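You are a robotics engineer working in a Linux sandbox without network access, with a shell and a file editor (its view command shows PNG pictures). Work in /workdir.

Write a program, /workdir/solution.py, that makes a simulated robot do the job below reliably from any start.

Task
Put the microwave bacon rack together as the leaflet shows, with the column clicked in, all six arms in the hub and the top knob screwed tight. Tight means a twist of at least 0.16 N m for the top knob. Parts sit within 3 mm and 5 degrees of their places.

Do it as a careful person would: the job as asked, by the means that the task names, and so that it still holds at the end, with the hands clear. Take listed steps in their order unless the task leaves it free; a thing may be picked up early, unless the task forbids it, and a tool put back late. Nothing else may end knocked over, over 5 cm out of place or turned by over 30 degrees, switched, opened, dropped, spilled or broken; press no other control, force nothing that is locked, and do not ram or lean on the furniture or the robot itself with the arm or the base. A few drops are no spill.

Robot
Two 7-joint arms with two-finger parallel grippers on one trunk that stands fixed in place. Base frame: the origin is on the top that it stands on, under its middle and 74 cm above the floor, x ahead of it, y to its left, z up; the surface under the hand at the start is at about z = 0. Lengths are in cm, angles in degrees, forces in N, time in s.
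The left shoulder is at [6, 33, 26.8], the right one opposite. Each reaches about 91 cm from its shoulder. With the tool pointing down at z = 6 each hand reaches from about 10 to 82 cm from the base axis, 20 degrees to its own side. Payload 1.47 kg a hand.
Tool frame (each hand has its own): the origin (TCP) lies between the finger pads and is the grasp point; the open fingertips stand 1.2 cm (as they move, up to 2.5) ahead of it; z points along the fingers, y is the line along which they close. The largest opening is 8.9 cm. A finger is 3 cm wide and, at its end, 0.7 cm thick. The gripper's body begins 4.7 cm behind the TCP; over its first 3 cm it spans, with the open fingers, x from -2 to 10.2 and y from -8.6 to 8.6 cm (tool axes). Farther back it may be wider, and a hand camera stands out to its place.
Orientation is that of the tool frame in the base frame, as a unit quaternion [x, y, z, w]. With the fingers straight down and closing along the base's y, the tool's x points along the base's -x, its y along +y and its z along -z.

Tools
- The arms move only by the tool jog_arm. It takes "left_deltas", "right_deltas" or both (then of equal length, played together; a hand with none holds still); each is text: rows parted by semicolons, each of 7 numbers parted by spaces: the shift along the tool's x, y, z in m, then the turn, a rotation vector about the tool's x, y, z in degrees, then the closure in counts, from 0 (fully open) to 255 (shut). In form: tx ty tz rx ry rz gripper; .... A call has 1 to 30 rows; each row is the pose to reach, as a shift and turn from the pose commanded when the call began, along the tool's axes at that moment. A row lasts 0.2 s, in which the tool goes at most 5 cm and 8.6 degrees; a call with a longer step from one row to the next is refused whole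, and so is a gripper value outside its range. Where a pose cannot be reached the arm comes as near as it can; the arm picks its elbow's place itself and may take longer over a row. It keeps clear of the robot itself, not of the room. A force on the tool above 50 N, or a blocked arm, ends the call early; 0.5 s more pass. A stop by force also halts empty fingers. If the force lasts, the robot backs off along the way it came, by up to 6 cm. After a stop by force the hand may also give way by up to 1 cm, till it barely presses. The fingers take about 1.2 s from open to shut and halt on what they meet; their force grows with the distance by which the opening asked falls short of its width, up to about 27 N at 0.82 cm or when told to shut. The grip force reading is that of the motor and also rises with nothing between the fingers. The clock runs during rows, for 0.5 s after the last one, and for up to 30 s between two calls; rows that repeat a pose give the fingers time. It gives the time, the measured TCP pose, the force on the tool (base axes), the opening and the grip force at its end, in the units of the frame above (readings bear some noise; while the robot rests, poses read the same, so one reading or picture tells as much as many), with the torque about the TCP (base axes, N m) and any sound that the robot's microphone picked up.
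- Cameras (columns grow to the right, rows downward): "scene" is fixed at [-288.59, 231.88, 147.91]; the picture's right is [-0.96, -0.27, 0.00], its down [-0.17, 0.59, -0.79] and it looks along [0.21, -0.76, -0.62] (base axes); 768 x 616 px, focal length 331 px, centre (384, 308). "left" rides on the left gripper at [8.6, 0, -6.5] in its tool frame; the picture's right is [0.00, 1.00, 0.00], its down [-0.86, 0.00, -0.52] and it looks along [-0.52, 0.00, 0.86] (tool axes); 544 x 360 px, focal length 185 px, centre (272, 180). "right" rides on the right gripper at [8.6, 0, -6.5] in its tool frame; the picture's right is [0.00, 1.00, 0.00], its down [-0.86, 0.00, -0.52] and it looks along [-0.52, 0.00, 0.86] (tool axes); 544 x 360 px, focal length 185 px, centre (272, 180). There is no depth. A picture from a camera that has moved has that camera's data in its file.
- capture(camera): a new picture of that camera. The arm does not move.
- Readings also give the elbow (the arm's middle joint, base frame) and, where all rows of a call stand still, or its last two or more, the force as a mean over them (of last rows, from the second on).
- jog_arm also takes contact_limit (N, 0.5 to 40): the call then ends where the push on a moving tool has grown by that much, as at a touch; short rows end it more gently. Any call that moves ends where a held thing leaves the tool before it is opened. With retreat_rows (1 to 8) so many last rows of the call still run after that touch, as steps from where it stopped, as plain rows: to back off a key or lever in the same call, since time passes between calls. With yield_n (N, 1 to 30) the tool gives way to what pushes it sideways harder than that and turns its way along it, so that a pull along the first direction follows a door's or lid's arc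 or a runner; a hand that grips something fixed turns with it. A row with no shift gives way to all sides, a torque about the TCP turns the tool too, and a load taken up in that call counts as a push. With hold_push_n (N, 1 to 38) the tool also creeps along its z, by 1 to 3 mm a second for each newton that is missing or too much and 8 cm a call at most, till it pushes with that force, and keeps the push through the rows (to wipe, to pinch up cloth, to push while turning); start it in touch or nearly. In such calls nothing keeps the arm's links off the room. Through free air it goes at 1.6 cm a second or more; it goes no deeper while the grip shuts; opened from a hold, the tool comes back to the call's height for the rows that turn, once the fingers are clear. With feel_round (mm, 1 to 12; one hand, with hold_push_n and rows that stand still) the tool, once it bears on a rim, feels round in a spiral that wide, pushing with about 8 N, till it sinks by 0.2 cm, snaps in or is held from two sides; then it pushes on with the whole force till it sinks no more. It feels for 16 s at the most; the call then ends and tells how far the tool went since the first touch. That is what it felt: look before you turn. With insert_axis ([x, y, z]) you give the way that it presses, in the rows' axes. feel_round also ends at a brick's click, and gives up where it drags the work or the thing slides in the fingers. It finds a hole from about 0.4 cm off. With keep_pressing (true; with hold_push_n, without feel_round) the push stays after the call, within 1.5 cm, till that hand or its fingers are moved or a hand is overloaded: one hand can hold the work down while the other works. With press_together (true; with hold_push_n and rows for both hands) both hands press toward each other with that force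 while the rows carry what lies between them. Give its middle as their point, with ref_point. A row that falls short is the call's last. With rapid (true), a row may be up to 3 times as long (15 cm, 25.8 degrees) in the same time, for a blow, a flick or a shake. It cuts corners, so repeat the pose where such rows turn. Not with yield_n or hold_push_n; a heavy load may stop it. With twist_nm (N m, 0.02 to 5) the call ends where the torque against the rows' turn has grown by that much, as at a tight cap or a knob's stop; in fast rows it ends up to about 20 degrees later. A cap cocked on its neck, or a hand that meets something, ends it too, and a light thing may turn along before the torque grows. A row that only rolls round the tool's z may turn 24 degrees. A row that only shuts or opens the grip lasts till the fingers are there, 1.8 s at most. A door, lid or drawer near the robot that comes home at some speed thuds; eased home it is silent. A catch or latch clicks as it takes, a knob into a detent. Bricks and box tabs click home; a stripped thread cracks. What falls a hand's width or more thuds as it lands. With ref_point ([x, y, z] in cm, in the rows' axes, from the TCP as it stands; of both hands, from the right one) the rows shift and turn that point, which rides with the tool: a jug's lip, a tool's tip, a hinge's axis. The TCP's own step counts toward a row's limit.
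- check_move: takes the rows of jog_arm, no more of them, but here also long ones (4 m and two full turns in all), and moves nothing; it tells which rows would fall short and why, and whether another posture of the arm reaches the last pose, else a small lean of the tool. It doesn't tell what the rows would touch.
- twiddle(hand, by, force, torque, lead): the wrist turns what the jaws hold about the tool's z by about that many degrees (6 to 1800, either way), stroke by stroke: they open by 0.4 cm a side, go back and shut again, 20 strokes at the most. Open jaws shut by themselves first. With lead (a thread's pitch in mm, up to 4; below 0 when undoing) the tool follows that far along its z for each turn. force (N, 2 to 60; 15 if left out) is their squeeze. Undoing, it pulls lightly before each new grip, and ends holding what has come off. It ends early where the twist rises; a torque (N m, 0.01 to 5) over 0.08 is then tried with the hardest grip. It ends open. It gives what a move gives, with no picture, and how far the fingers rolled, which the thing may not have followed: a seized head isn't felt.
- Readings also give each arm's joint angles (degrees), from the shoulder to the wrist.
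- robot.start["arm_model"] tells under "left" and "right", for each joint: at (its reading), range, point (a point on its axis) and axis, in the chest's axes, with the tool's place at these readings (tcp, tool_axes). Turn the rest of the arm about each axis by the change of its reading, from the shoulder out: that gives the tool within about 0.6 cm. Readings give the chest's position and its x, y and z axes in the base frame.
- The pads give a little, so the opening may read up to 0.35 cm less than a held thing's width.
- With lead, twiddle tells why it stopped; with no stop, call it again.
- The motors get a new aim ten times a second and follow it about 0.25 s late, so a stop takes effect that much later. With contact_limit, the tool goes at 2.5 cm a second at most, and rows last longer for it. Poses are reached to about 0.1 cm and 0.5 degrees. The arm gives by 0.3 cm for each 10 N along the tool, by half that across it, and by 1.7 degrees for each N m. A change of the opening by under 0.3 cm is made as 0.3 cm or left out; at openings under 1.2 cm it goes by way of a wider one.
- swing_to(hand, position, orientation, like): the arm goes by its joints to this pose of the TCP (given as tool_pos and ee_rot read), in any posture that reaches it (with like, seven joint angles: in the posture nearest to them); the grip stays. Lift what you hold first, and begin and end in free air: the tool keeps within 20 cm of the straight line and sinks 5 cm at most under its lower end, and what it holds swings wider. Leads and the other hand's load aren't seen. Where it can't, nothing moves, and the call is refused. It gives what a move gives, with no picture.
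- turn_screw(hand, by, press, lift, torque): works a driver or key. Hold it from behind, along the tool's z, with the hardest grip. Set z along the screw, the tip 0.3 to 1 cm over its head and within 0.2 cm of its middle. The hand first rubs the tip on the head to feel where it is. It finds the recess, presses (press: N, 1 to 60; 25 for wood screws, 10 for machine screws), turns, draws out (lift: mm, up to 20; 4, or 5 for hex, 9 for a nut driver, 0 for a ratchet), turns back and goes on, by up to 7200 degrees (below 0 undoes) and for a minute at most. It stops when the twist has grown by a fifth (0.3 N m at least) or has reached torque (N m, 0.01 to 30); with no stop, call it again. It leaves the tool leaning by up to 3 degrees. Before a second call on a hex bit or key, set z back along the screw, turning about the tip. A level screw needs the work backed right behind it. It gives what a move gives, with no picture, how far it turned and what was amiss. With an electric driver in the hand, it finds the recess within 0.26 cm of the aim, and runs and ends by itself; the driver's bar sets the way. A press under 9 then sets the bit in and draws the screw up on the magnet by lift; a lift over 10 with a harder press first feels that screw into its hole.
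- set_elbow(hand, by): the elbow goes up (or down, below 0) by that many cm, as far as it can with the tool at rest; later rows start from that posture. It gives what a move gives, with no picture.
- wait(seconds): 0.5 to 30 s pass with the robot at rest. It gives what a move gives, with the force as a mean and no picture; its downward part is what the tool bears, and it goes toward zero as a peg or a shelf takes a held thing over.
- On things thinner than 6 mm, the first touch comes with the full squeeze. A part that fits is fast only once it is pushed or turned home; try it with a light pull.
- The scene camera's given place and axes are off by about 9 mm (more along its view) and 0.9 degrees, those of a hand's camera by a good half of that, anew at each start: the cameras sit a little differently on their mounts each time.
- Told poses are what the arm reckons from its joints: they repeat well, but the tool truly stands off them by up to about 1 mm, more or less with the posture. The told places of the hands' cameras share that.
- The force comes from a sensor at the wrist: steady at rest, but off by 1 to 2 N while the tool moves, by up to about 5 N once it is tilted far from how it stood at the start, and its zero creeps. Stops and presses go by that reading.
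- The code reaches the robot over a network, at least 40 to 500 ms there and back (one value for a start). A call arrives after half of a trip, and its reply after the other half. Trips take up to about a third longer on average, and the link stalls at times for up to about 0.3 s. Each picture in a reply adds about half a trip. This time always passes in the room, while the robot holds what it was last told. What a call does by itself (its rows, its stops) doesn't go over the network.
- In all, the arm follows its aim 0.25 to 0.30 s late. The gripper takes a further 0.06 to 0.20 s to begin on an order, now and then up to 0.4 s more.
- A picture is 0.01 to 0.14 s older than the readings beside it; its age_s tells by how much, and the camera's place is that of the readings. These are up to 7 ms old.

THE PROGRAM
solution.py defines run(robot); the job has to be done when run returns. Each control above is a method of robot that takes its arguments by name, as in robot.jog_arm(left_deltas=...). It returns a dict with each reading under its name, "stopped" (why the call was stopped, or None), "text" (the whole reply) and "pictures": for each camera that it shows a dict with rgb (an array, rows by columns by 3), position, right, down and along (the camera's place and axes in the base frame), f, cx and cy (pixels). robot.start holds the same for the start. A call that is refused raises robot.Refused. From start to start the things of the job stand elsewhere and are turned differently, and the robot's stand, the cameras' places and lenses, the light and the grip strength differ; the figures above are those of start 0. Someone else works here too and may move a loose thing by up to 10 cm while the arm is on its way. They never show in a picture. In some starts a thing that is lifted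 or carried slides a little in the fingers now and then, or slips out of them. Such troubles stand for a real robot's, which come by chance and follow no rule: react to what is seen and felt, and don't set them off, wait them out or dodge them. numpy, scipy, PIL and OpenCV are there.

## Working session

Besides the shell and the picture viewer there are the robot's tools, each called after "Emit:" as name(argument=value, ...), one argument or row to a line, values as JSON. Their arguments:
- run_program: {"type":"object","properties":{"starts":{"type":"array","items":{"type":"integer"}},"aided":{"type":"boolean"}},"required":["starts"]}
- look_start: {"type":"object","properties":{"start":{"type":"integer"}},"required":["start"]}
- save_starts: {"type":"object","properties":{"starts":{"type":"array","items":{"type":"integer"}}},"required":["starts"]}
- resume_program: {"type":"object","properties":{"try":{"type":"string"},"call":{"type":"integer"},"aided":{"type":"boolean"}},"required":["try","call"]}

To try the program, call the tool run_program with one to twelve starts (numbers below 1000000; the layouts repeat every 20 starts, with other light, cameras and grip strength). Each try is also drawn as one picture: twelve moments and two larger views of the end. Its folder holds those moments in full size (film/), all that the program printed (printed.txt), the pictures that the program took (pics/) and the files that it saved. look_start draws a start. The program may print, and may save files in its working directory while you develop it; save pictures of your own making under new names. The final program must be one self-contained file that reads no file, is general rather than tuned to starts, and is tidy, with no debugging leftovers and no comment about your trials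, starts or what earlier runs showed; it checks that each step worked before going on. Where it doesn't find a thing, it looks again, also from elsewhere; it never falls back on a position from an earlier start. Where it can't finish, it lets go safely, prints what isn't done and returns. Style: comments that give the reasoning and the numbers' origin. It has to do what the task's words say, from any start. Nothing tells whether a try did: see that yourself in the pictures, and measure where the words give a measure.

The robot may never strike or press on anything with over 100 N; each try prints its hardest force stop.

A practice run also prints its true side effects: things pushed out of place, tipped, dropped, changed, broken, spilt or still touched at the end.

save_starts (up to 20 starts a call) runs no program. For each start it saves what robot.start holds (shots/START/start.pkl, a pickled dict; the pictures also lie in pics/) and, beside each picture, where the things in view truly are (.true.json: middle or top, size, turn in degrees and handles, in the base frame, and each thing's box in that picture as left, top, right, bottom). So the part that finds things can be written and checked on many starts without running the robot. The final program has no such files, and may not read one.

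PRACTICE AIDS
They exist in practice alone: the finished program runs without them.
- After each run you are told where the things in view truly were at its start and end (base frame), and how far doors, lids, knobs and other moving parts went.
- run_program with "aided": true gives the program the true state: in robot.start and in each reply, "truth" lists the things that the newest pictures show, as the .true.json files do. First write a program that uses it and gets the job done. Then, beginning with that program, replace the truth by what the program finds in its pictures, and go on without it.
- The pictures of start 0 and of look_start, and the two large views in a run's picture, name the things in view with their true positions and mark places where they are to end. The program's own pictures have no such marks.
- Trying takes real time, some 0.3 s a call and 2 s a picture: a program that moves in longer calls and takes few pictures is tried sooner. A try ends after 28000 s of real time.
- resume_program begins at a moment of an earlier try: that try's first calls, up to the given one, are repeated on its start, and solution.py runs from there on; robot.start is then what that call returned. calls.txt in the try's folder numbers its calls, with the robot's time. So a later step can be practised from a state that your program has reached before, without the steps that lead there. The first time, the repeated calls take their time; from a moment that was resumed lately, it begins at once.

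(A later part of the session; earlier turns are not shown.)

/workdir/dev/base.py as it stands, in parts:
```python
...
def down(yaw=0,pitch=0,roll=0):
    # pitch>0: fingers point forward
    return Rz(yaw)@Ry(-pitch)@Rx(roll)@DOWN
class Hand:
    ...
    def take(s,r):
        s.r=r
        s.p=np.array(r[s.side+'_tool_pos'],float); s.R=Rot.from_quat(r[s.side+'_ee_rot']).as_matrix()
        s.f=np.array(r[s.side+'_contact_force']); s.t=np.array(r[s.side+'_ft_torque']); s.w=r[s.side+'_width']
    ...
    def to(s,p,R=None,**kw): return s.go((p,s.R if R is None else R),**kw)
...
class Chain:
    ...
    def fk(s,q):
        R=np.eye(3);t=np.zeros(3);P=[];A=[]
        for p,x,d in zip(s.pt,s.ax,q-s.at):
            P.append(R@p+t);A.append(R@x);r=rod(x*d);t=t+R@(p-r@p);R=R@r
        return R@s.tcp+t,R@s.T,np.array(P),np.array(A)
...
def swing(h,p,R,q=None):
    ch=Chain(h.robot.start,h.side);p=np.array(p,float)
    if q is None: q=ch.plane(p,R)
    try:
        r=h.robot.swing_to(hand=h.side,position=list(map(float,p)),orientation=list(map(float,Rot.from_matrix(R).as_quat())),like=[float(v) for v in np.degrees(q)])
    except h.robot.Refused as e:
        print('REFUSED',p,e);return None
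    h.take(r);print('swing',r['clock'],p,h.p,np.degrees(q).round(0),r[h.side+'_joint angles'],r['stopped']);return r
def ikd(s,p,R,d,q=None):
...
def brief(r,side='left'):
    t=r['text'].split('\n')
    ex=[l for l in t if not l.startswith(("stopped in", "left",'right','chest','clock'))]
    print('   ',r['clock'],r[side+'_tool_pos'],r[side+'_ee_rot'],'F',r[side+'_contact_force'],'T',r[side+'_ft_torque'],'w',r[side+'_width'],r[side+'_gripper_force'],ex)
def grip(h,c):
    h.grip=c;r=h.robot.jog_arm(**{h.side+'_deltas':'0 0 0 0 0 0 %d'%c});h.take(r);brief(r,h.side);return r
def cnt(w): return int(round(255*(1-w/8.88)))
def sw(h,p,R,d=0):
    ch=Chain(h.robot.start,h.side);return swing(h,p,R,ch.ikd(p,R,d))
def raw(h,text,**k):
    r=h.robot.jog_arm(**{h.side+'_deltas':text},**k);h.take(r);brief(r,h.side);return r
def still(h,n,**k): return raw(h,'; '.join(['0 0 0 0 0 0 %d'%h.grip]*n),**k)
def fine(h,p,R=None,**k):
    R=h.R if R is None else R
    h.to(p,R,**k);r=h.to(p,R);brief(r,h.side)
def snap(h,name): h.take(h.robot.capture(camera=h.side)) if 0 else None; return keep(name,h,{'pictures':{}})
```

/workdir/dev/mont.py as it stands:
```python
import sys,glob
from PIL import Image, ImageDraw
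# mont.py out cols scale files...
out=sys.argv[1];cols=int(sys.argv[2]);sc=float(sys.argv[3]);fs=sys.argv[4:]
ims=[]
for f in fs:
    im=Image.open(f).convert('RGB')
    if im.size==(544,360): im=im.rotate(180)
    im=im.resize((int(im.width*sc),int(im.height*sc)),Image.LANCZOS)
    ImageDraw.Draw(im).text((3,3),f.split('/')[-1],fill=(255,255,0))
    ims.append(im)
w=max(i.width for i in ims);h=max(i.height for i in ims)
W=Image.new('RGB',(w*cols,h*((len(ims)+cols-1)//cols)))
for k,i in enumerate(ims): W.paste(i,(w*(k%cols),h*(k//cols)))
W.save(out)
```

```bash
cd /workdir; cat dev/e5.py; echo ------; cat dev/e6.py; echo -----; cat dev/e9.py; for d in runs/006_start1 runs/007_start1 runs/010_start1; do echo $d; tail -5 $d/calls.txt; done; ls shots/1 shots/1/pics; cat shots/1/pics/*left.true.json | head -60
```

```text
def run(robot):
    L=Hand(robot,'left');R=Hand(robot,'right')
    sw(R,[40,-20,30],down(30),2)
    sw(R,[33,-8,26],down(90,50),2)
    sw(L,[31.1,53.7,28],down(240));grip(L,cnt(6.5))
    fine(L,[31.1,53.7,3.9]);snap(L,'g0');grip(L,255);snap(L,'g1')
    brief(L.to([31.1,53.7,26]))
    sw(L,[33.2,19.9,26],down(240))
    fine(L,[33.2,19.9,7.5]);snap(L,'g2');snap(R,'g3')
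    brief(L.to([33.2,19.9,3],contact_limit=4,step=.3,hold=0))
    grip(L,cnt(6.5));L.to([33.2,19.9,10]);snap(L,'g4');L.to([33.2,19.9,29])
    sw(L,[36,39,29],down(180));grip(L,cnt(3.2))
    fine(L,[36,39,16.3]);snap(L,'c0');grip(L,255);snap(L,'c1')
    brief(L.to([36,39,24]));snap(L,'c2')
    fine(L,[33.2,19.9,20],down(189));snap(L,'c3');snap(R,'c4')
    brief(L.to([33.2,19.9,16],contact_limit=4,step=.2,hold=0));snap(R,'c5')
------
def run(robot):
    print('arm_model' in robot.start, list(robot.start.get('pictures',{})))
    robot.start.update(ST1)
    L=Hand(robot,'left');R=Hand(robot,'right');L.grip=255
    for f in [6,10,15,20,25]: still(L,5,hold_push_n=f)
    raw(L,'0 0 -0.004 0 0 0 255');raw(L,'0 0 -0.002 0 0 0 255')
    snap(R,'c6');grip(L,cnt(3.2));L.to([33.2,19.9,27]);snap(L,'c7')
    sw(L,[25.5,39.7,27],down(180));grip(L,cnt(4.5))
    fine(L,[25.5,39.7,5.2]);snap(L,'h0');grip(L,255);snap(L,'h1')
    brief(L.to([25.5,39.7,27]))
    fine(L,[33.2,19.9,27],down(189));snap(L,'h2');snap(R,'h3')
    brief(L.to([33.2,19.9,21.5],contact_limit=4,step=.5,hold=0));snap(L,'h4')
    brief(L.to([33.2,19.9,17],contact_limit=4,step=.2,hold=0));snap(R,'h5')
    still(L,5,hold_push_n=10)
    grip(L,cnt(4.5));L.to([33.2,19.9,27]);snap(L,'h6');snap(R,'h7')
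    sw(R,[45,-24,30],down(90,50),2)
    sw(L,[28.5,-17,30],down(99));snap(L,'a0')
-----
def swq(h,q):
    ch=Chain(h.robot.start,h.side);q=np.radians(q);p,R,P,A=ch.fk(q);return swing(h,p,R,q)
def run(robot):
    L=Hand(robot,'left');R=Hand(robot,'right');grip(L,cnt(2.4))
    swq(R,[12,-10,0,110,0,60,-90]);swq(R,[0,-20,0,45,0,60,-90])
    sw(L,[24,-10,26],down(270),5)
    import re
    def chk():
      for p,y in [([17.15,-26.1],276),([16,-28],276),([13.5,-22],275),([17.6,-21.7],280),([12,-14],280)]:
        o=[]
        for pitch in (0,10,20):
            r=robot.check_move(left_deltas=L.text([(np.r_[p,12],down(y,pitch)),(np.r_[p,4.8],down(y,pitch))]))['text']
            m=re.search(r'short by ([\d.]+)',r);o.append((m.group(1)+('p' if 'another posture' in r else '')+('' if 'other arm' in r else '?')) if m else 'ok')
        print(p,o)
    for q1 in [0,-30,-60,-90,30,60,90]:
        swq(R,[q1,-20,0,40,0,60,-90]);chk()
runs/006_start1
31 46.4 s jog_arm
32 46.5 s capture
33 46.6 s capture
34 51.0 s jog_arm
35 51.1 s capture
runs/007_start1
66 88.3 s capture
67 88.4 s capture
68 90.2 s swing_to
69 92.5 s swing_to
70 92.5 s capture
runs/010_start1
194 314.0 s jog_arm
195 314.1 s capture
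196 315.5 s jog_arm
197 316.9 s jog_arm
198 316.9 s capture
shots/1:
pics
start.pkl

shots/1/pics:
000_left.json
000_left.png
000_left.true.json
000_right.json
000_right.png
000_right.true.json
000_scene.json
000_scene.png
000_scene.true.json
{"time_s": 0.0, "things": [{"name": "drip dish", "centre": [33.2, 19.9, 1.5], "size": [19.0, 19.0, 3.0], "yaw": -81.0, "tilt": 0, "foot_top_z": [0.0, 3.0], "box": [259, 0, 393, 114]}, {"name": "round grate", "centre": [31.1, 53.7, 1.7], "size": [15.8, 15.8, 2.4], "yaw": -90.0, "tilt": 0, "foot_top_z": [0.4, 2.9], "box": [487, 0, 544, 89]}, {"name": "rack hub", "centre": [25.5, 39.7, 2.2], "size": [5.5, 5.6, 3.5], "yaw": -90.0, "tilt": 0, "foot_top_z": [0.4, 3.9], "box": [454, 0, 483, 6]}, {"name": "rack arm", "centre": [36.7, -18.5, 2.1], "size": [6.6, 1.0, 3.4], "yaw": -81.0, "tilt": 0, "foot_top_z": [0.4, 3.8], "box": [47, 65, 106, 81]}, {"name": "rack arm", "centre": [32.8, -19.2, 2.1], "size": [6.6, 1.0, 3.4], "yaw": -81.0, "tilt": 0, "foot_top_z": [0.4, 3.8], "box": [25, 32, 90, 50]}, {"name": "rack arm", "centre": [28.8, -19.8, 2.1], "size": [6.6, 1.0, 3.4], "yaw": -81.0, "tilt": 0, "foot_top_z": [0.4, 3.8], "box": [0, 0, 71, 15]}, {"name": "splatter shield", "centre": [24.5, -6.0, 2.5], "size": [18.4, 18.4, 4.2], "yaw": -81.0, "tilt": 0, "foot_top_z": [0.4, 4.6], "box": [73, 0, 203, 51]}, {"name": "rack column", "centre": [36.0, 39.0, 10.4], "size": [2.2, 2.2, 19.9], "yaw": -90.0, "tilt": 0, "foot_top_z": [0.4, 20.3], "box": [436, 58, 544, 82]}, {"name": "bacon rack leaflet", "centre": [56.4, 31.5, 13.3], "size": [42.0, 19.3, 26.5], "yaw": -90.0, "tilt": 0, "foot_top_z": [0.0, 26.5], "box": [257, 133, 544, 326]}, {"name": "second bacon rack tray", "centre": [25.3, -10.6, 1.0], "size": [29.0, 26.0, 2.0], "yaw": -81.0, "tilt":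 0, "foot_top_z": [0.0, 2.0], "box": [4, 0, 231, 96]}]}
```

View /workdir/start0/pics/000_left.png

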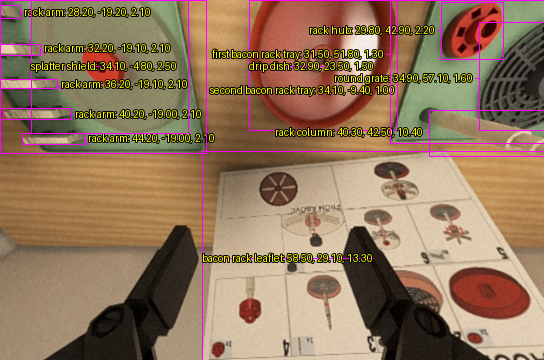

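```bash
cd /workdir; cat > dev/e10.py <<'EOF'
def swq(h,q):
    ch=Chain(h.robot.start,h.side);q=np.radians(q);p,R,P,A=ch.fk(q);return swing(h,p,R,q)
def best(h,p,R):
    ch=Chain(h.robot.start,h.side)
    for d in [0,4,-4,8,-8,12,-12,16,-16]:
        q=ch.ikd(p,R,d)
        if q is not None and (np.minimum(q-ch.lim[:,0],ch.lim[:,1]-q)>.15).all(): return swing(h,np.array(p,float),R,q)
def tr(robot,names):
    r=robot.capture(camera='left');print([(t['name'],t['centre'],t['yaw'],t['tilt'],t['foot_top_z']) for t in r['truth'] if any(n in t['name'] for n in names)])
def run(robot):
    L=Hand(robot,'left');R=Hand(robot,'right')
    swq(R,[12,-10,0,110,0,60,-90]);swq(R,[30,-10,0,40,0,60,-90])
    sw(L,[31.1,53.7,28],down(240));grip(L,cnt(6.5))
    fine(L,[31.1,53.7,3.9]);grip(L,255)
    brief(L.to([31.1,53.7,26]))
    sw(L,[33.2,19.9,26],down(240))
    fine(L,[33.2,19.9,7.5])
    brief(L.to([33.2,19.9,3],contact_limit=4,step=.3,hold=0))
    grip(L,cnt(6.5));L.to([33.2,19.9,29])
    sw(L,[36,39,29],down(180));grip(L,cnt(3.2))
    fine(L,[36,39,16.3]);grip(L,255)
    brief(L.to([36,39,24]))
    fine(L,[33.2,19.9,20],down(189))
    brief(L.to([33.2,19.9,16],contact_limit=4,step=.2,hold=0))
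    still(L,8,hold_push_n=24)
    raw(L,'0 0 -0.004 0 0 0 255');raw(L,'0 0 -0.002 0 0 0 255')
    grip(L,cnt(3.2));L.to([33.2,19.9,27])
    sw(L,[25.5,39.7,27],down(180));grip(L,cnt(4.5))
    fine(L,[25.5,39.7,5.2]);grip(L,255)
    brief(L.to([25.5,39.7,27]))
    fine(L,[33.2,19.9,27],down(189))
    brief(L.to([33.2,19.9,21.5],contact_limit=4,step=.5,hold=0))
    brief(L.to([33.2,19.9,17],contact_limit=4,step=.2,hold=0))
    grip(L,cnt(4.5));L.to([33.2,19.9,28]);tr(robot,['hub','column'])
    best(L,[24.5,-6,28],down(200));grip(L,cnt(6));snap(L,'s0');L.to([24.5,-6,12]);snap(L,'s1')
    fine(L,[24.5,-6,5.6]);snap(L,'s2');grip(L,255);snap(L,'s3')
    brief(L.to([24.5,-6,28]));snap(L,'s4');tr(robot,['shield'])
    best(L,[33.2,19.9,28],down(200));fine(L,[33.2,19.9,27],down(200));snap(L,'s5');tr(robot,['shield'])
    brief(L.to([33.2,19.9,17],contact_limit=4,step=.2,hold=0));snap(L,'s6');tr(robot,['shield','hub'])
    grip(L,cnt(6));L.to([33.2,19.9,28]);snap(L,'s7');tr(robot,['shield','hub'])
    best(L,[18.3,46.5,28],down(200));grip(L,cnt(5));L.to([18.3,46.5,10]);snap(L,'k0');tr(robot,['knob'])
    fine(L,[18.3,46.5,4.0]);snap(L,'k1');grip(L,255);snap(L,'k2')
    brief(L.to([18.3,46.5,28]));snap(L,'k3');tr(robot,['knob'])
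    best(L,[33.2,19.9,28],down(200));fine(L,[33.2,19.9,26],down(200));snap(L,'k4');tr(robot,['knob'])
    brief(L.to([33.2,19.9,19],contact_limit=4,step=.2,hold=0));snap(L,'k5');tr(robot,['knob','shield','hub'])
EOF
cat dev/base.py dev/vis.py dev/e10.py > solution.py
```

```text
(no output)
```

Emit:
run_program(
  starts=[1],
  aided=true,
)

```text
start 1: the program ran to its end; ended at 118 s after 88 calls; force stops 0; side effects: bacon knob is still touched; picture: runs/013_start1/film.png
truly, at the start (base frame, cm): drip dish middle [33.2, 19.9, 1.5], turned -81.0 degrees; round grate middle [31.1, 53.7, 1.7], turned -90.0 degrees; rack hub middle [25.5, 39.7, 2.2], turned -90.0 degrees; rack arm middle [36.7, -18.5, 2.1], turned -81.0 degrees; rack arm middle [32.8, -19.2, 2.1], turned -81.0 degrees; rack arm middle [28.8, -19.8, 2.1], turned -81.0 degrees; splatter shield middle [24.5, -6.0, 2.5], turned -81.0 degrees; rack column middle [36.0, 39.0, 10.4], turned -90.0 degrees; bacon rack leaflet middle [56.4, 31.5, 13.3], turned -90.0 degrees; second bacon rack tray middle [25.3, -10.6, 1.0], turned -81.0 degrees
truly, at the end (base frame, cm): drip dish middle [33.2, 19.9, 1.5], turned -81.0 degrees; round grate middle [33.2, 19.8, 2.0], turned -88.0 degrees; rack hub middle [33.2, 19.9, 15.8], turned -81.0 degrees; rack arm middle [36.7, -18.5, 2.1], turned -81.0 degrees; rack arm middle [32.8, -19.2, 2.1], turned -81.0 degrees; rack arm middle [28.8, -19.8, 2.1], turned -81.0 degrees; rack arm middle [24.9, -20.4, 2.1], turned -81.0 degrees; rack arm middle [20.9, -21.1, 2.1], turned -81.0 degrees; rack arm middle [17.0, -21.7, 2.1], turned -81.0 degrees; splatter shield middle [33.2, 20.0, 17.6], turned -81.0 degrees; rack column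 middle [33.2, 19.9, 10.8], turned -81.0 degrees; top knob middle [33.2, 19.9, 21.8], turned -90.0 degrees; bacon rack leaflet middle [56.4, 31.5, 13.3], turned -90.0 degrees; first bacon rack tray middle [27.5, 48.5, 1.3], turned -90.0 degrees; second bacon rack tray middle [25.3, -10.6, 1.0], turned -81.0 degrees
2 [24.52, -6.02, 5.64] [0.985, 0.174, -0.001, 0.0] F [0.1, 0.0, -0.1] T [0.0, 0.01, 0.01] w 6.0 0.1 []
    81.0 [24.57, -6.06, 5.85] [0.985, 0.174, 0.0, 0.001] F [-0.2, 0.1, 6.5] T [0.39, 0.11, 0.05] w 4.0 27.9 []
    82.9 [24.42, -6.03, 27.67] [0.985, 0.174, 0.0, 0.001] F [0.0, -0.2, -1.0] T [0.03, 0.0, 0.01] w 4.0 27.5 []
[('splatter shield', [24.4, -6.0, 24.3], -81.0, 0, [22.2, 26.5])]
swing 85.4 [33.2 19.9 28. ] [33.21 19.87 27.96] [ 26. -35.   0. 140.   0.  75.  46.] [24.4, -35.0, 1.1, 139.7, 0.7, 75.2, 45.1] None
    88.3 [33.16, 19.95, 26.97] [0.985, 0.174, -0.001, -0.003] F [0.3, -0.2, -0.9] T [0.03, 0.05, 0.01] w 4.0 28.3 []
[('splatter shield', [33.1, 20.0, 23.6], -81.0, 0, [21.4, 25.8])]
    96.2 [33.24, 19.88, 20.96] [0.985, 0.174, -0.001, -0.003] F [0.1, -0.2, 0.4] T [0.0, 0.05, 0.02] w 4.0 27.7 []
[('rack hub', [33.2, 19.9, 15.8], -81.0, 0, [14.0, 17.5]), ('splatter shield', [33.2, 19.9, 17.6], -81.0, 0, [15.4, 19.8])]
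    97.8 [33.18, 20.0, 20.92] [0.985, 0.174, -0.001, -0.003] F [0.3, -0.2, 0.2] T [0.04, 0.04, 0.01] w 6.04 0.0 []
[('rack hub', [33.2, 19.9, 15.8], -81.0, 0, [14.0, 17.5]), ('splatter shield', [33.2, 19.9, 17.6], -81.0, 0, [15.5, 19.7])]
swing 101.4 [18.3 46.5 28. ] [18.26 46.5  27.93] [-48. -63.  -0. 153.   0.  90. -28.] [-48.1, -62.5, 0.1, 152.6, 0.2, 90.0, -28.2] None
    102.6 [18.27, 46.5, 27.94] [0.985, 0.173, -0.002, 0.001] F [0.1, 0.0, -0.2] T [0.01, 0.01, 0.01] w 5.04 0.0 []
[('top knob', [18.3, 46.5, 1.8], -90.0, 0, [0.4, 3.3])]
    107.5 [18.32, 46.5, 3.93] [0.985, 0.173, -0.001, 0.001] F [0.3, 0.0, 0.2] T [0.0, 0.05, 0.01] w 5.04 0.1 []
    109.0 [18.32, 46.51, 3.94] [0.985, 0.173, -0.001, 0.001] F [0.1, -0.2, 0.6] T [0.01, 0.03, 0.01] w 3.2 27.7 []
    111.1 [18.25, 46.37, 28.03] [0.985, 0.173, -0.001, 0.001] F [0.0, 0.1, -0.3] T [-0.01, 0.0, 0.01] w 3.2 27.9 []
[('top knob', [18.2, 46.4, 25.9], -90.0, 0, [24.5, 27.4])]
swing 112.8 [33.2 19.9 28. ] [33.22 19.89 28.01] [ 26. -35.   0. 140.   0.  75.  46.] [24.8, -34.7, 0.7, 139.4, 0.5, 75.6, 45.2] None
    114.8 [33.26, 19.86, 25.99] [0.985, 0.174, -0.002, -0.001] F [0.2, -0.1, -0.1] T [0.0, 0.04, 0.02] w 3.2 28.0 []
[('top knob', [33.2, 19.9, 23.9], -90.0, 0, [22.5, 25.3])]
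    117.9 [33.22, 19.86, 23.92] [0.985, 0.174, -0.002, 0.0] F [0.0, 0.0, 0.4] T [-0.04, 0.0, 0.01] w 3.2 28.4 []
[('rack hub', [33.2, 19.9, 15.8], -81.0, 0, [14.0, 17.5]), ('splatter shield', [33.2, 20.0, 17.6], -81.0, 0, [15.5, 19.7]), ('top knob', [33.2, 19.9, 21.8], -90.0, 0, [20.4, 23.2])]
```

```bash
cd /workdir; cd runs/013_start1; python ../../dev/mont.py ../../dev/m0.png 3 1 v_s0.png v_s1.png v_s2.png v_s3.png v_s4.png v_s5.png v_s6.png v_s7.png v_k0.png v_k1.png v_k3.png v_k5.png; tail -4 calls.txt; grep -n "" printed.txt | sed -n 1,50p | cut -c1-200
```

```text
85 115.0 s capture
86 117.9 s jog_arm
87 118.0 s capture
88 118.1 s capture
1:swing 2.2 [ 55.666 -22.419  37.676] [ 55.66 -22.39  37.69] [ 12. -10.   0. 110.   0.  60. -90.] [12.8, -9.7, -0.7, 109.5, 0.0, 60.5, -89.8] None
2:swing 4.3 [ 36.486 -15.385  97.726] [ 36.44 -15.38  97.7 ] [ 30. -10.   0.  40.   0.  60. -90.] [27.6, -9.6, 1.2, 39.3, 1.7, 60.5, -90.5] None
3:swing 8.4 [31.1 53.7 28. ] [31.09 53.72 27.92] [-39. -30.   0. 136.   0.  74.  21.] [-38.4, -30.0, -0.9, 136.3, -0.5, 73.7, 21.0] None
4:    9.7 [31.07, 53.73, 27.94] [0.866, 0.5, 0.0, 0.0] F [-0.1, -0.4, 0.0] T [0.07, -0.01, 0.0] w 6.48 0.0 []
5:    12.6 [31.18, 53.68, 3.87] [0.866, 0.5, 0.0, 0.0] F [0.1, -0.1, -0.2] T [0.02, 0.01, 0.0] w 6.48 0.0 []
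6:    14.6 [31.15, 53.76, 3.91] [0.866, 0.5, 0.0, -0.001] F [-0.2, -0.4, -0.2] T [0.12, -0.03, 0.01] w 4.67 27.0 []
7:    16.4 [31.02, 53.71, 25.96] [0.866, 0.5, 0.0, 0.0] F [0.3, -0.1, -0.6] T [0.01, 0.05, 0.0] w 4.67 27.4 []
8:swing 18.5 [33.2 19.9 26. ] [33.14 19.85 26.  ] [ 26. -35.   0. 143.   0.  72.  86.] [23.9, -34.8, 1.5, 142.7, 1.0, 72.1, 84.8] None
9:    21.3 [33.29, 19.92, 7.48] [0.866, 0.5, 0.0, 0.0] F [0.2, -0.3, -0.8] T [0.04, 0.04, 0.0] w 4.67 27.1 []
10:    24.1 [33.24, 19.84, 4.78] [0.866, 0.5, 0.0, 0.0] F [0.3, -0.2, -0.3] T [0.0, -0.01, 0.01] w 4.67 26.7 []
11:    25.3 [33.19, 19.8, 4.79] [0.866, 0.5, 0.0, 0.0] F [-0.1, -0.1, -0.1] T [0.02, -0.01, 0.01] w 6.52 0.0 []
12:swing 29.9 [36. 39. 29.] [35.98 39.02 28.95] [-11. -34.   0. 137.   0.  77. -11.] [-10.9, -34.1, -0.3, 137.5, -0.3, 76.8, -11.0] None
13:    31.3 [35.98, 39.01, 28.94] [1.0, 0.0, -0.001, -0.001] F [0.1, -0.3, -0.3] T [0.04, 0.02, 0.0] w 3.2 0.0 []
14:    33.7 [36.05, 38.98, 16.35] [1.0, 0.0, -0.001, 0.0] F [0.2, -0.1, 0.0] T [0.01, 0.04, 0.0] w 3.2 0.1 []
15:    35.1 [36.05, 38.98, 16.35] [1.0, 0.0, -0.001, -0.001] F [0.2, 0.0, -0.1] T [0.0, 0.05, 0.0] w 1.4 27.6 []
16:    36.3 [35.94, 38.97, 23.98] [1.0, 0.0, -0.001, -0.001] F [0.0, -0.3, -0.6] T [0.04, 0.01, 0.0] w 1.4 27.6 []
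17:    39.1 [33.28, 19.94, 20.05] [0.997, 0.077, -0.003, -0.002] F [0.1, -0.2, -0.7] T [0.03, 0.01, 0.0] w 1.4 28.4 []
18:    43.4 [33.25, 19.86, 16.88] [0.997, 0.077, -0.003, -0.002] F [0.2, -0.5, 0.6] T [0.04, 0.03, 0.01] w 1.4 28.1 []
19:    45.5 [33.47, 19.75, 16.74] [0.997, 0.077, 0.001, -0.002] F [-5.5, 2.4, 22.4] T [0.14, 0.22, 0.03] w 1.4 28.1 ['heard: snap']
20:    46.3 [33.43, 19.77, 16.74] [0.997, 0.077, 0.001, -0.002] F [-1.9, 0.8, 13.5] T [0.11, 0.08, 0.01] w 1.4 28.1 []
21:    47.1 [33.43, 19.79, 16.74] [0.997, 0.077, 0.001, -0.001] F [-1.6, -1.3, 9.5] T [0.06, -0.02, 0.02] w 1.4 28.2 []
22:    49.1 [33.26, 19.88, 16.75] [0.997, 0.077, 0.001, 0.0] F [0.0, -0.4, -0.1] T [0.06, 0.01, 0.01] w 3.2 0.1 []
23:swing 52.1 [25.5 39.7 27. ] [25.43 39.71 26.98] [-19. -57.   0. 152.   0.  85. -19.] [-19.4, -57.7, 0.1, 152.7, 0.2, 84.7, -19.3] None
24:    53.3 [25.54, 39.74, 26.96] [1.0, 0.001, 0.003, 0.0] F [-0.2, -0.2, -0.5] T [0.03, -0.02, 0.01] w 4.52 0.1 []
25:    56.2 [25.49, 39.72, 5.2] [1.0, 0.001, 0.004, -0.001] F [-0.1, 0.1, -0.1] T [-0.02, -0.01, 0.01] w 4.52 0.1 []
26:    57.6 [25.49, 39.72, 5.2] [1.0, 0.001, 0.004, -0.001] F [-0.2, -0.1, 0.0] T [0.0, -0.01, 0.01] w 2.81 27.6 []
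27:    59.4 [25.47, 39.66, 27.03] [1.0, 0.001, 0.004, -0.001] F [-0.2, -0.1, -0.4] T [0.02, -0.02, 0.01] w 2.81 28.0 []
28:    62.2 [33.2, 19.89, 26.96] [0.997, 0.08, 0.001, 0.0] F [0.0, -0.1, -0.5] T [0.02, 0.0, 0.0] w 2.81 28.2 []
29:    65.0 [33.15, 19.9, 21.49] [0.997, 0.081, 0.001, 0.0] F [0.1, -0.2, -0.3] T [0.03, 0.01, 0.01] w 2.81 27.9 []
30:    68.8 [33.24, 19.9, 18.78] [0.997, 0.081, 0.001, 0.0] F [-0.2, 0.0, 0.5] T [0.02, 0.01, 0.01] w 2.81 28.0 []
31:    70.0 [33.24, 19.9, 18.78] [0.997, 0.081, 0.001, 0.0] F [0.1, -0.1, 0.1] T [0.02, 0.02, 0.01] w 4.48 0.1 []
32:[('rack hub', [33.2, 19.9, 15.8], -81.0, 0, [14.0, 17.5]), ('rack column', [33.2, 19.9, 10.8], -81.0, 0, [0.8, 20.8])]
33:swing 74.0 [24.5 -6.  28. ] [24.52 -5.98 27.94] [ 65.  -9.  -0. 118.   0.  71.  85.] [63.2, -8.8, 1.3, 118.0, 0.4, 70.9, 84.3] None
34:    75.2 [24.5, -6.03, 28.02] [0.985, 0.174, -0.001, 0.0] F [0.2, -0.3, 0.0] T [0.04, 0.02, 0.01] w 6.0 0.1 []
35:    79.2 [24.52, -6.02, 5.64] [0.985, 0.174, -0.001, 0.0] F [0.1, 0.0, -0.1] T [0.0, 0.01, 0.01] w 6.0 0.1 []
36:    81.0 [24.57, -6.06, 5.85] [0.985, 0.174, 0.0, 0.001] F [-0.2, 0.1, 6.5] T [0.39, 0.11, 0.05] w 4.0 27.9 []
37:    82.9 [24.42, -6.03, 27.67] [0.985, 0.174, 0.0, 0.001] F [0.0, -0.2, -1.0] T [0.03, 0.0, 0.01] w 4.0 27.5 []
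38:[('splatter shield', [24.4, -6.0, 24.3], -81.0, 0, [22.2, 26.5])]
39:swing 85.4 [33.2 19.9 28. ] [33.21 19.87 27.96] [ 26. -35.   0. 140.   0.  75.  46.] [24.4, -35.0, 1.1, 139.7, 0.7, 75.2, 45.1] None
40:    88.3 [33.16, 19.95, 26.97] [0.985, 0.174, -0.001, -0.003] F [0.3, -0.2, -0.9] T [0.03, 0.05, 0.01] w 4.0 28.3 []
41:[('splatter shield', [33.1, 20.0, 23.6], -81.0, 0, [21.4, 25.8])]
42:    96.2 [33.24, 19.88, 20.96] [0.985, 0.174, -0.001, -0.003] F [0.1, -0.2, 0.4] T [0.0, 0.05, 0.02] w 4.0 27.7 []
43:[('rack hub', [33.2, 19.9, 15.8], -81.0, 0, [14.0, 17.5]), ('splatter shield', [33.2, 19.9, 17.6], -81.0, 0, [15.4, 19.8])]
44:    97.8 [33.18, 20.0, 20.92] [0.985, 0.174, -0.001, -0.003] F [0.3, -0.2, 0.2] T [0.04, 0.04, 0.01] w 6.04 0.0 []
45:[('rack hub', [33.2, 19.9, 15.8], -81.0, 0, [14.0, 17.5]), ('splatter shield', [33.2, 19.9, 17.6], -81.0, 0, [15.5, 19.7])]
46:swing 101.4 [18.3 46.5 28. ] [18.26 46.5  27.93] [-48. -63.  -0. 153.   0.  90. -28.] [-48.1, -62.5, 0.1, 152.6, 0.2, 90.0, -28.2] None
47:    102.6 [18.27, 46.5, 27.94] [0.985, 0.173, -0.002, 0.001] F [0.1, 0.0, -0.2] T [0.01, 0.01, 0.01] w 5.04 0.0 []
48:[('top knob', [18.3, 46.5, 1.8], -90.0, 0, [0.4, 3.3])]
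49:    107.5 [18.32, 46.5, 3.93] [0.985, 0.173, -0.001, 0.001] F [0.3, 0.0, 0.2] T [0.0, 0.05, 0.01] w 5.04 0.1 []
50:    109.0 [18.32, 46.51, 3.94] [0.985, 0.173, -0.001, 0.001] F [0.1, -0.2, 0.6] T [0.01, 0.03, 0.01] w 3.2 27.7 []
```

View /workdir/dev/m0.png

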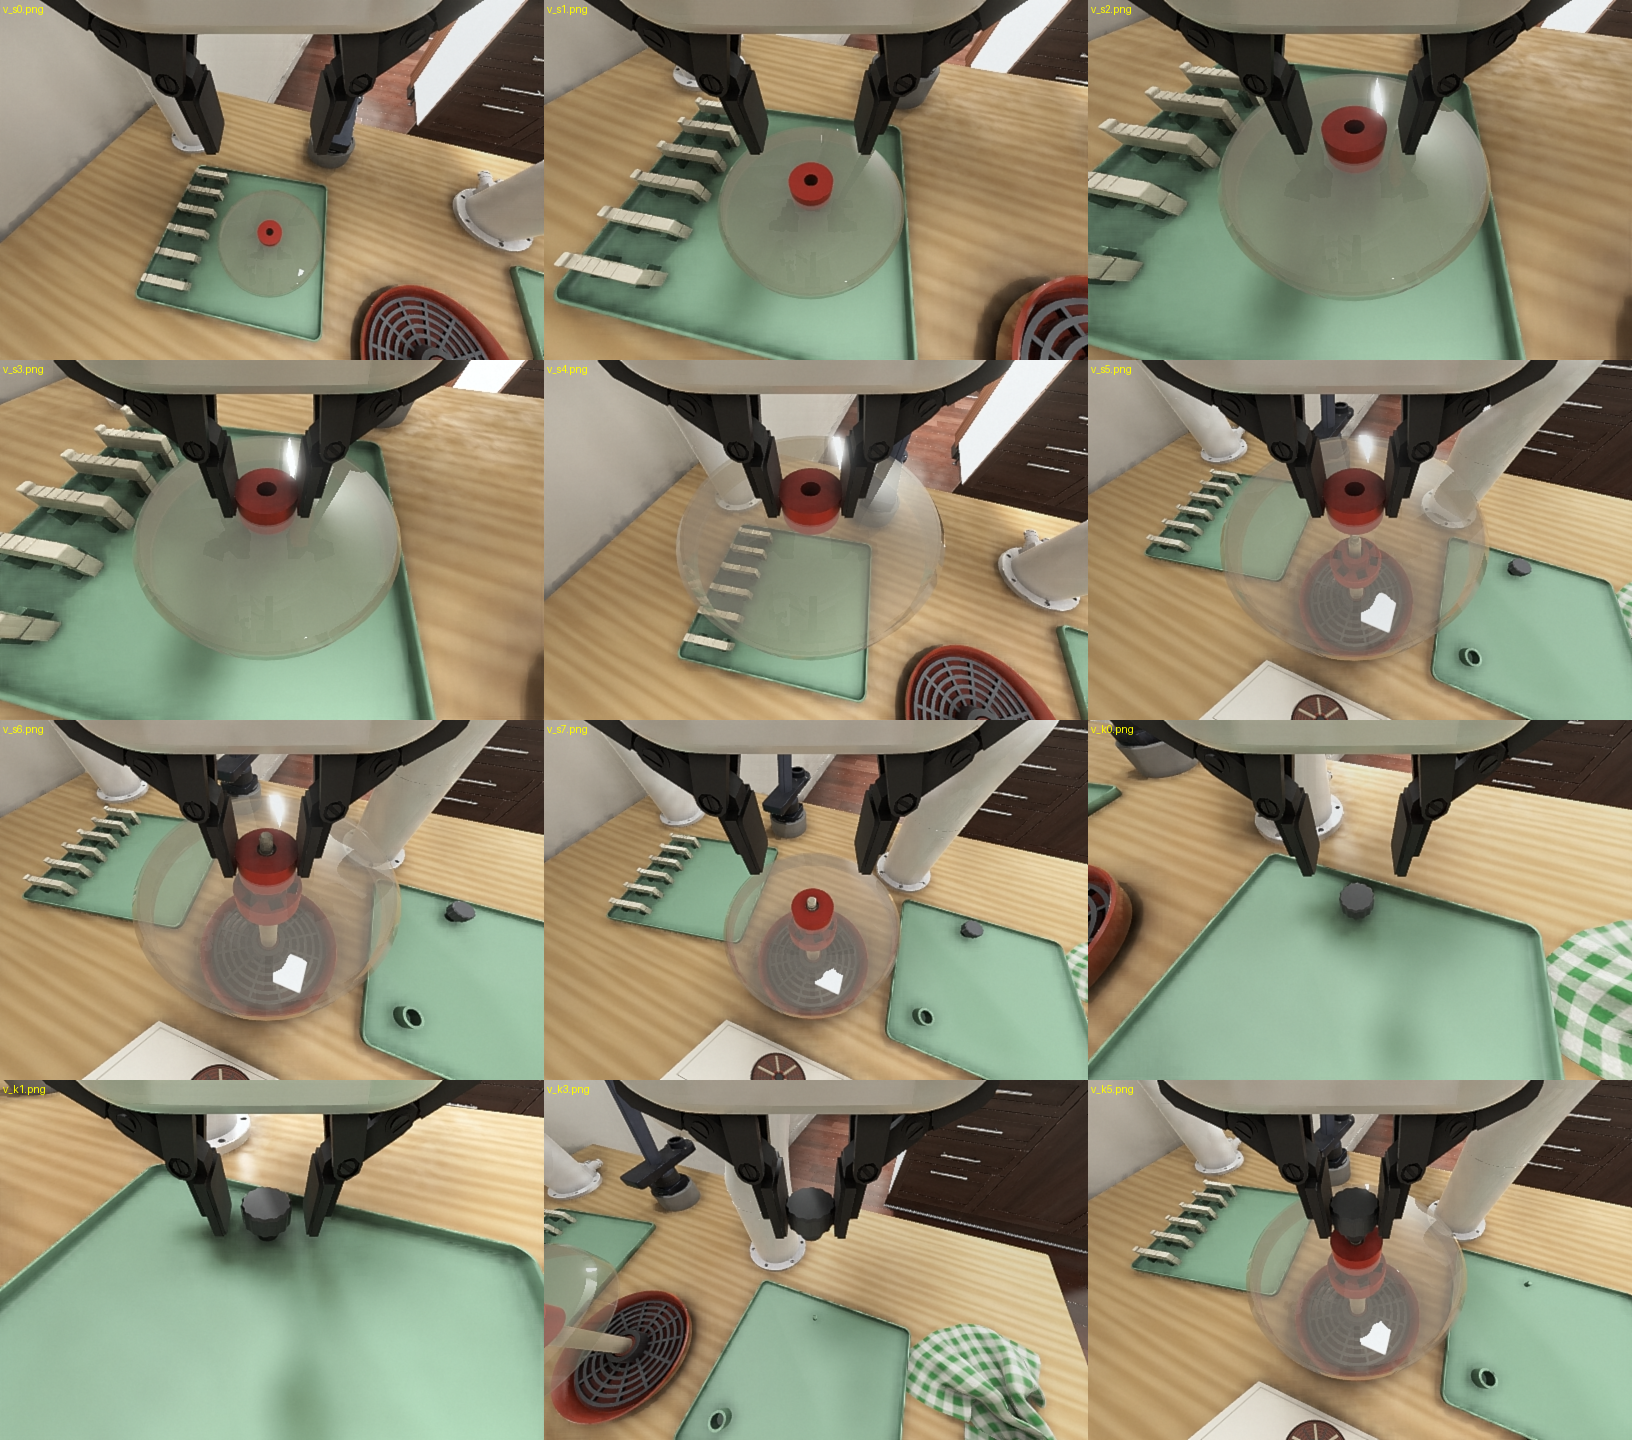

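```bash
cd /workdir; cat > dev/e11.py <<'EOF'
def tr(robot,names):
    r=robot.capture(camera='left');print([(t['name'],t['centre'],t['yaw'],t['tilt'],t['foot_top_z']) for t in r['truth'] if any(n in t['name'] for n in names)])
def run(robot):
    r=robot.wait(seconds=.5);robot.start.update({k:v for k,v in r.items() if k!='pictures'})
    L=Hand(robot,'left');L.grip=255
    for i in range(5):
        r=robot.twiddle(hand='left',by=360,force=20,torque=.2,lead=1.5);L.take(r);print(r['text'] if i==0 else '');brief(r);print(r['stopped'],r['left_joint angles'])
        tr(robot,['knob','shield','hub','dish','grate']);snap(L,'t%d'%i)
EOF
cat dev/base.py dev/vis.py dev/e11.py > solution.py
```

```text
(no output)
```

Emit:
resume_program(
  try="013_start1",
  call=88,
  aided=true,
)

```text
start 1: the program ran to its end; ended at 261 s after 16 calls; force stops 0; side effects: none; picture: runs/014_start1/film.png
truly, at the start (base frame, cm): drip dish middle [33.2, 19.9, 1.5], turned -81.0 degrees; round grate middle [31.1, 53.7, 1.7], turned -90.0 degrees; rack hub middle [25.5, 39.7, 2.2], turned -90.0 degrees; rack arm middle [36.7, -18.5, 2.1], turned -81.0 degrees; rack arm middle [32.8, -19.2, 2.1], turned -81.0 degrees; rack arm middle [28.8, -19.8, 2.1], turned -81.0 degrees; splatter shield middle [24.5, -6.0, 2.5], turned -81.0 degrees; rack column middle [36.0, 39.0, 10.4], turned -90.0 degrees; bacon rack leaflet middle [56.4, 31.5, 13.3], turned -90.0 degrees; second bacon rack tray middle [25.3, -10.6, 1.0], turned -81.0 degrees
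truly, at the end (base frame, cm): drip dish middle [33.3, 20.1, 1.5], turned -80.0 degrees; round grate middle [33.3, 20.0, 2.0], turned -87.0 degrees; rack hub middle [33.3, 20.0, 15.8], turned -80.0 degrees; rack arm middle [36.7, -18.5, 2.1], turned -81.0 degrees; rack arm middle [32.8, -19.2, 2.1], turned -81.0 degrees; splatter shield middle [33.3, 20.0, 17.6], turned -80.0 degrees; rack column middle [33.3, 20.1, 10.8], turned -81.0 degrees; top knob middle [33.3, 20.1, 21.2], turned -92.0 degrees; bacon rack leaflet middle [56.4, 31.5, 13.3], turned -90.0 degrees; first bacon rack tray middle [27.5, 48.5, 1.3], turned -90.0 degrees; second bacon rack tray middle [25.3, -10.6, 1.0], turned -81.0 degrees
9, 23.86] [-0.171, 0.985, 0.001, 0.001] F [0.3, -0.1, 0.1] T [0.01, 0.05, 0.01] w 4.72 0.0 ['fingers rolled: 360.0', 'strokes: 3']
None [84.2, -51.8, -44.8, 143.4, -34.2, 80.6, -101.2]
[('drip dish', [33.2, 19.9, 1.5], -81.0, 0, [0.0, 3.0]), ('round grate', [33.2, 19.8, 2.0], -88.0, 0, [0.8, 3.2]), ('rack hub', [33.2, 19.9, 15.8], -81.0, 0, [14.0, 17.5]), ('splatter shield', [33.2, 19.9, 17.6], -81.0, 0, [15.5, 19.7]), ('top knob', [33.2, 19.9, 21.7], -90.0, 0, [20.3, 23.1])]

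    170.2 [33.19, 19.94, 23.78] [-0.169, 0.986, -0.001, 0.002] F [0.2, -0.1, 0.2] T [0.01, 0.02, 0.01] w 4.72 0.1 ['fingers rolled: 360.0', 'strokes: 4']
None [84.3, -52.4, -45.0, 143.7, -34.7, 80.5, -101.2]
[('drip dish', [33.2, 19.9, 1.5], -81.0, 0, [0.0, 3.0]), ('round grate', [33.1, 19.9, 2.0], -88.0, 0, [0.8, 3.2]), ('rack hub', [33.2, 19.9, 15.8], -81.0, 0, [14.0, 17.5]), ('splatter shield', [33.1, 19.9, 17.6], -81.0, 0, [15.5, 19.7]), ('top knob', [33.2, 19.9, 21.6], -90.0, 0, [20.2, 23.0])]

    200.1 [33.21, 19.95, 23.59] [-0.169, 0.986, -0.006, 0.005] F [0.1, 0.0, -0.2] T [0.0, 0.0, 0.01] w 4.72 0.0 ['fingers rolled: 360.0', 'strokes: 4']
None [72.0, -45.5, -37.6, 145.6, -27.0, 74.1, -109.4]
[('drip dish', [33.2, 20.0, 1.5], -81.0, 0, [0.0, 3.0]), ('round grate', [33.2, 19.9, 2.0], -88.0, 0, [0.8, 3.2]), ('rack hub', [33.2, 19.9, 15.8], -81.0, 0, [14.0, 17.5]), ('splatter shield', [33.1, 19.9, 17.6], -81.0, 0, [15.5, 19.7]), ('top knob', [33.2, 20.0, 21.5], -90.0, 0, [20.1, 22.9])]

    230.4 [33.24, 20.04, 23.46] [-0.164, 0.986, -0.011, 0.005] F [0.5, 0.0, 0.3] T [-0.01, 0.05, 0.01] w 4.72 0.1 ['fingers rolled: 360.0', 'strokes: 4']
None [72.7, -46.4, -38.5, 145.9, -27.7, 74.0, -109.5]
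[('drip dish', [33.3, 20.1, 1.5], -81.0, 0, [0.0, 3.0]), ('round grate', [33.2, 20.0, 2.0], -88.0, 0, [0.8, 3.2]), ('rack hub', [33.2, 20.0, 15.8], -80.0, 0, [14.0, 17.5]), ('splatter shield', [33.2, 20.0, 17.6], -80.0, 0, [15.5, 19.7]), ('top knob', [33.3, 20.1, 21.3], -91.0, 0, [19.9, 22.7])]

    261.0 [33.22, 20.13, 23.31] [-0.164, 0.986, -0.018, 0.008] F [0.0, -0.2, 0.1] T [0.01, -0.03, 0.01] w 4.72 0.0 ['fingers rolled: 360.0', 'strokes: 4']
None [73.0, -47.9, -39.1, 146.7, -28.7, 73.5, -109.1]
[('drip dish', [33.3, 20.1, 1.5], -80.0, 0, [0.0, 3.0]), ('round grate', [33.3, 20.0, 2.0], -87.0, 0, [0.8, 3.2]), ('rack hub', [33.3, 20.0, 15.8], -80.0, 0, [14.0, 17.5]), ('splatter shield', [33.3, 20.0, 17.6], -80.0, 0, [15.5, 19.7]), ('top knob', [33.3, 20.1, 21.2], -92.0, 0, [19.8, 22.6])]
```

```bash
cd /workdir; tail -8 runs/014_start1/calls.txt; head -30 runs/014_start1/printed.txt | cut -c1-250
cat > dev/e12.py <<'EOF'
def tr(robot,names):
    r=robot.capture(camera='left');print([(t['name'][-5:],t['centre'],t['yaw'],t['tilt']) for t in r['truth'] if any(n in t['name'] for n in names)])
def run(robot):
    robot.start.update(ST1) if 0 else 0
    r=robot.wait(seconds=.5);robot.start.update({k:v for k,v in r.items() if k!='pictures'})
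    L=Hand(robot,'left');L.grip=cnt(4.7)
    L.to([33.3,20.1,23.3],down(20));L.to([33.3,20.1,23.3],down(160));fine(L,[33.3,20.1,23.3],down(300))
    grip(L,255);still(L,5,hold_push_n=10)
    for i in range(30):
        raw(L,'; '.join('0 0 0 0 0 %f 255'%(2*k) for k in range(1,6)),hold_push_n=10,keep_pressing=True)
        if i%3==2 or abs(L.t[2])>.05: tr(robot,['knob','shield','hub','dish'])
        if abs(L.t[2])>.9 or 'crack' in L.r['text']: break
EOF
cat dev/base.py dev/vis.py dev/e12.py > solution.py
```

```text
97 200.1 s capture
98 200.2 s capture
99 230.4 s twiddle
100 230.5 s capture
101 230.5 s capture
102 261.0 s twiddle
103 261.0 s capture
104 261.1 s capture
clock: 139.6
left_tool_pos: [33.2, 19.89, 23.86]
left_ee_rot: [-0.171, 0.985, 0.001, 0.001]
left_contact_force: [0.3, -0.1, 0.1]
left_mean force: [0.15, -0.46, 0.07]
left_ft_torque: [0.01, 0.05, 0.01]
left_width: 4.72
left_gripper_force: 0.0
left_joint angles: [84.2, -51.8, -44.8, 143.4, -34.2, 80.6, -101.2]
left_elbow: [7.59, 54.01, 47.79]
right_tool_pos: [36.5, -15.39, 97.7]
right_ee_rot: [0.353, 0.613, 0.613, 0.351]
right_contact_force: [-0.2, -0.5, -0.2]
right_mean force: [-0.14, -0.5, -0.18]
right_ft_torque: [0.01, 0.0, 0.02]
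right_width: 8.88
right_gripper_force: 0.1
right_joint angles: [27.6, -9.8, 1.1, 39.6, 1.8, 60.3, -90.6]
right_elbow: [6.09, -32.8, 56.61]
chest position: [0.02, 0.01, 26.81]
chest axes: [[1.0, 0.0, 0.0], [0.0, 1.0, 0.0], [0.0, 0.0, 1.0]]
fingers rolled: 360.0
strokes: 3
    139.6 [33.2, 19.89, 23.86] [-0.171, 0.985, 0.001, 0.001] F [0.3, -0.1, 0.1] T [0.01, 0.05, 0.01] w 4.72 0.0 ['fingers rolled: 360.0', 'strokes: 3']
None [84.2, -51.8, -44.8, 143.4, -34.2, 80.6, -101.2]
[('drip dish', [33.2, 19.9, 1.5], -81.0, 0, [0.0, 3.0]), ('round grate', [33.2, 19.8, 2.0], -88.0, 0, [0.8, 3.2]), ('rack hub', [33.2, 19.9, 15.8], -81.0, 0, [14.0, 17.5]), ('splatter shield', [33.2, 19.9, 17.6], -81.0, 0, [15.5, 19.7]), ('top knob',

    170.2 [33.19, 19.94, 23.78] [-0.169, 0.986, -0.001, 0.002] F [0.2, -0.1, 0.2] T [0.01, 0.02, 0.01] w 4.72 0.1 ['fingers rolled: 360.0', 'strokes: 4']
None [84.3, -52.4, -45.0, 143.7, -34.7, 80.5, -101.2]
[('drip dish', [33.2, 19.9, 1.5], -81.0, 0, [0.0, 3.0]), ('round grate', [33.1, 19.9, 2.0], -88.0, 0, [0.8, 3.2]), ('rack hub', [33.2, 19.9, 15.8], -81.0, 0, [14.0, 17.5]), ('splatter shield', [33.1, 19.9, 17.6], -81.0, 0, [15.5, 19.7]), ('top knob',
```

```bash
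cd /workdir; sed -i 's/down(300))/down(270))/; s/range(30)/range(26)/' dev/e12.py; cat dev/base.py dev/vis.py dev/e12.py > solution.py
```

```text
(no output)
```

Emit:
resume_program(
  try="014_start1",
  call=104,
  aided=true,
)

```text
start 1: the program ran to its end; ended at 318 s after 41 calls; force stops 0; side effects: bacon knob is still touched; picture: runs/015_start1/film.png
truly, at the start (base frame, cm): drip dish middle [33.2, 19.9, 1.5], turned -81.0 degrees; round grate middle [31.1, 53.7, 1.7], turned -90.0 degrees; rack hub middle [25.5, 39.7, 2.2], turned -90.0 degrees; rack arm middle [36.7, -18.5, 2.1], turned -81.0 degrees; rack arm middle [32.8, -19.2, 2.1], turned -81.0 degrees; rack arm middle [28.8, -19.8, 2.1], turned -81.0 degrees; splatter shield middle [24.5, -6.0, 2.5], turned -81.0 degrees; rack column middle [36.0, 39.0, 10.4], turned -90.0 degrees; bacon rack leaflet middle [56.4, 31.5, 13.3], turned -90.0 degrees; second bacon rack tray middle [25.3, -10.6, 1.0], turned -81.0 degrees
truly, at the end (base frame, cm): drip dish middle [33.3, 20.1, 1.5], turned -80.0 degrees; round grate middle [33.3, 20.0, 2.0], turned -87.0 degrees; rack hub middle [33.4, 20.0, 15.8], turned -80.0 degrees; rack arm middle [36.7, -18.5, 2.1], turned -81.0 degrees; splatter shield middle [33.4, 20.0, 17.6], turned -80.0 degrees; rack column middle [33.4, 20.1, 10.8], turned -81.0 degrees; top knob middle [33.4, 20.1, 21.1], turned 8.0 degrees; bacon rack leaflet middle [56.4, 31.5, 13.3], turned -90.0 degrees; first bacon rack tray middle [27.5, 48.5, 1.3], turned -90.0 degrees; second bacon rack tray middle [25.3, -10.6, 1.0], turned -81.0 degrees
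] T [-0.09, 0.09, 0.04] w 3.2 27.7 []
[(' dish', [33.3, 20.1, 1.5], -80.0, 0), ('k hub', [33.3, 20.0, 15.8], -80.0, 0), ('hield', [33.3, 20.0, 17.6], -80.0, 0), (' knob', [33.3, 20.0, 21.2], 148.0, 0)]
    296.6 [33.41, 20.03, 23.27] [0.94, -0.34, 0.002, 0.001] F [-4.5, 0.3, 11.2] T [-0.13, 0.16, 0.03] w 3.2 27.8 []
    298.2 [33.41, 20.02, 23.27] [0.906, -0.423, 0.001, 0.0] F [-4.7, 0.7, 11.0] T [-0.11, 0.11, 0.04] w 3.2 28.1 []
    299.8 [33.4, 20.02, 23.26] [0.867, -0.498, 0.001, 0.001] F [-4.9, 0.1, 11.6] T [0.11, 0.21, 0.04] w 3.2 28.1 []
[(' dish', [33.3, 20.1, 1.5], -80.0, 0), ('k hub', [33.3, 20.0, 15.8], -80.0, 0), ('hield', [33.3, 20.0, 17.6], -80.0, 0), (' knob', [33.4, 20.1, 21.2], 118.0, 0)]
    301.4 [33.39, 20.02, 23.26] [0.821, -0.571, 0.001, 0.001] F [-4.1, -0.2, 10.0] T [0.1, 0.17, 0.04] w 3.2 27.6 []
    303.0 [33.39, 20.01, 23.25] [0.768, -0.641, 0.001, 0.001] F [-4.2, -0.6, 9.4] T [-0.09, 0.15, 0.05] w 3.2 28.1 []
    304.6 [33.38, 20.01, 23.25] [0.708, -0.706, 0.001, 0.001] F [-4.0, -1.0, 9.2] T [-0.09, 0.09, 0.04] w 3.2 28.2 []
[(' dish', [33.3, 20.1, 1.5], -80.0, 0), ('k hub', [33.3, 20.0, 15.8], -80.0, 0), ('hield', [33.3, 20.0, 17.6], -80.0, 0), (' knob', [33.4, 20.1, 21.2], 88.0, 0)]
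    306.2 [33.37, 20.01, 23.25] [-0.643, 0.766, -0.001, -0.001] F [-3.4, -0.4, 9.6] T [-0.1, 0.11, 0.04] w 3.2 27.6 []
    307.8 [33.36, 20.02, 23.24] [-0.575, 0.818, -0.001, -0.001] F [-3.4, -0.2, 10.0] T [0.11, 0.2, 0.04] w 3.2 27.8 []
    309.4 [33.35, 20.03, 23.24] [-0.502, 0.865, -0.001, -0.002] F [-3.5, 0.0, 9.5] T [0.08, 0.21, 0.04] w 3.2 27.4 []
[(' dish', [33.3, 20.1, 1.5], -80.0, 0), ('k hub', [33.3, 20.0, 15.8], -80.0, 0), ('hield', [33.3, 20.0, 17.6], -80.0, 0), (' knob', [33.4, 20.1, 21.1], 58.0, 0)]
    311.1 [33.36, 20.01, 23.24] [-0.425, 0.905, 0.0, -0.001] F [-2.8, 0.3, 9.8] T [0.07, 0.21, 0.03] w 3.2 28.2 []
    312.7 [33.35, 20.01, 23.24] [-0.342, 0.94, 0.0, -0.001] F [-3.2, -0.4, 9.7] T [-0.11, 0.07, 0.04] w 3.2 27.7 []
    314.3 [33.35, 20.04, 23.24] [-0.26, 0.966, -0.001, -0.001] F [-3.2, -0.4, 10.1] T [0.1, 0.23, 0.02] w 3.2 28.2 []
[(' dish', [33.3, 20.1, 1.5], -80.0, 0), ('k hub', [33.4, 20.0, 15.8], -80.0, 0), ('hield', [33.4, 20.0, 17.6], -80.0, 0), (' knob', [33.4, 20.1, 21.1], 28.0, 0)]
    315.9 [33.34, 20.05, 23.23] [-0.177, 0.984, -0.001, -0.001] F [-3.4, -0.3, 10.1] T [0.11, 0.17, 0.04] w 3.2 27.5 []
    317.5 [33.34, 20.04, 23.23] [-0.087, 0.996, -0.001, -0.001] F [-2.8, -0.1, 9.8] T [-0.08, 0.1, 0.03] w 3.2 27.7 []
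```

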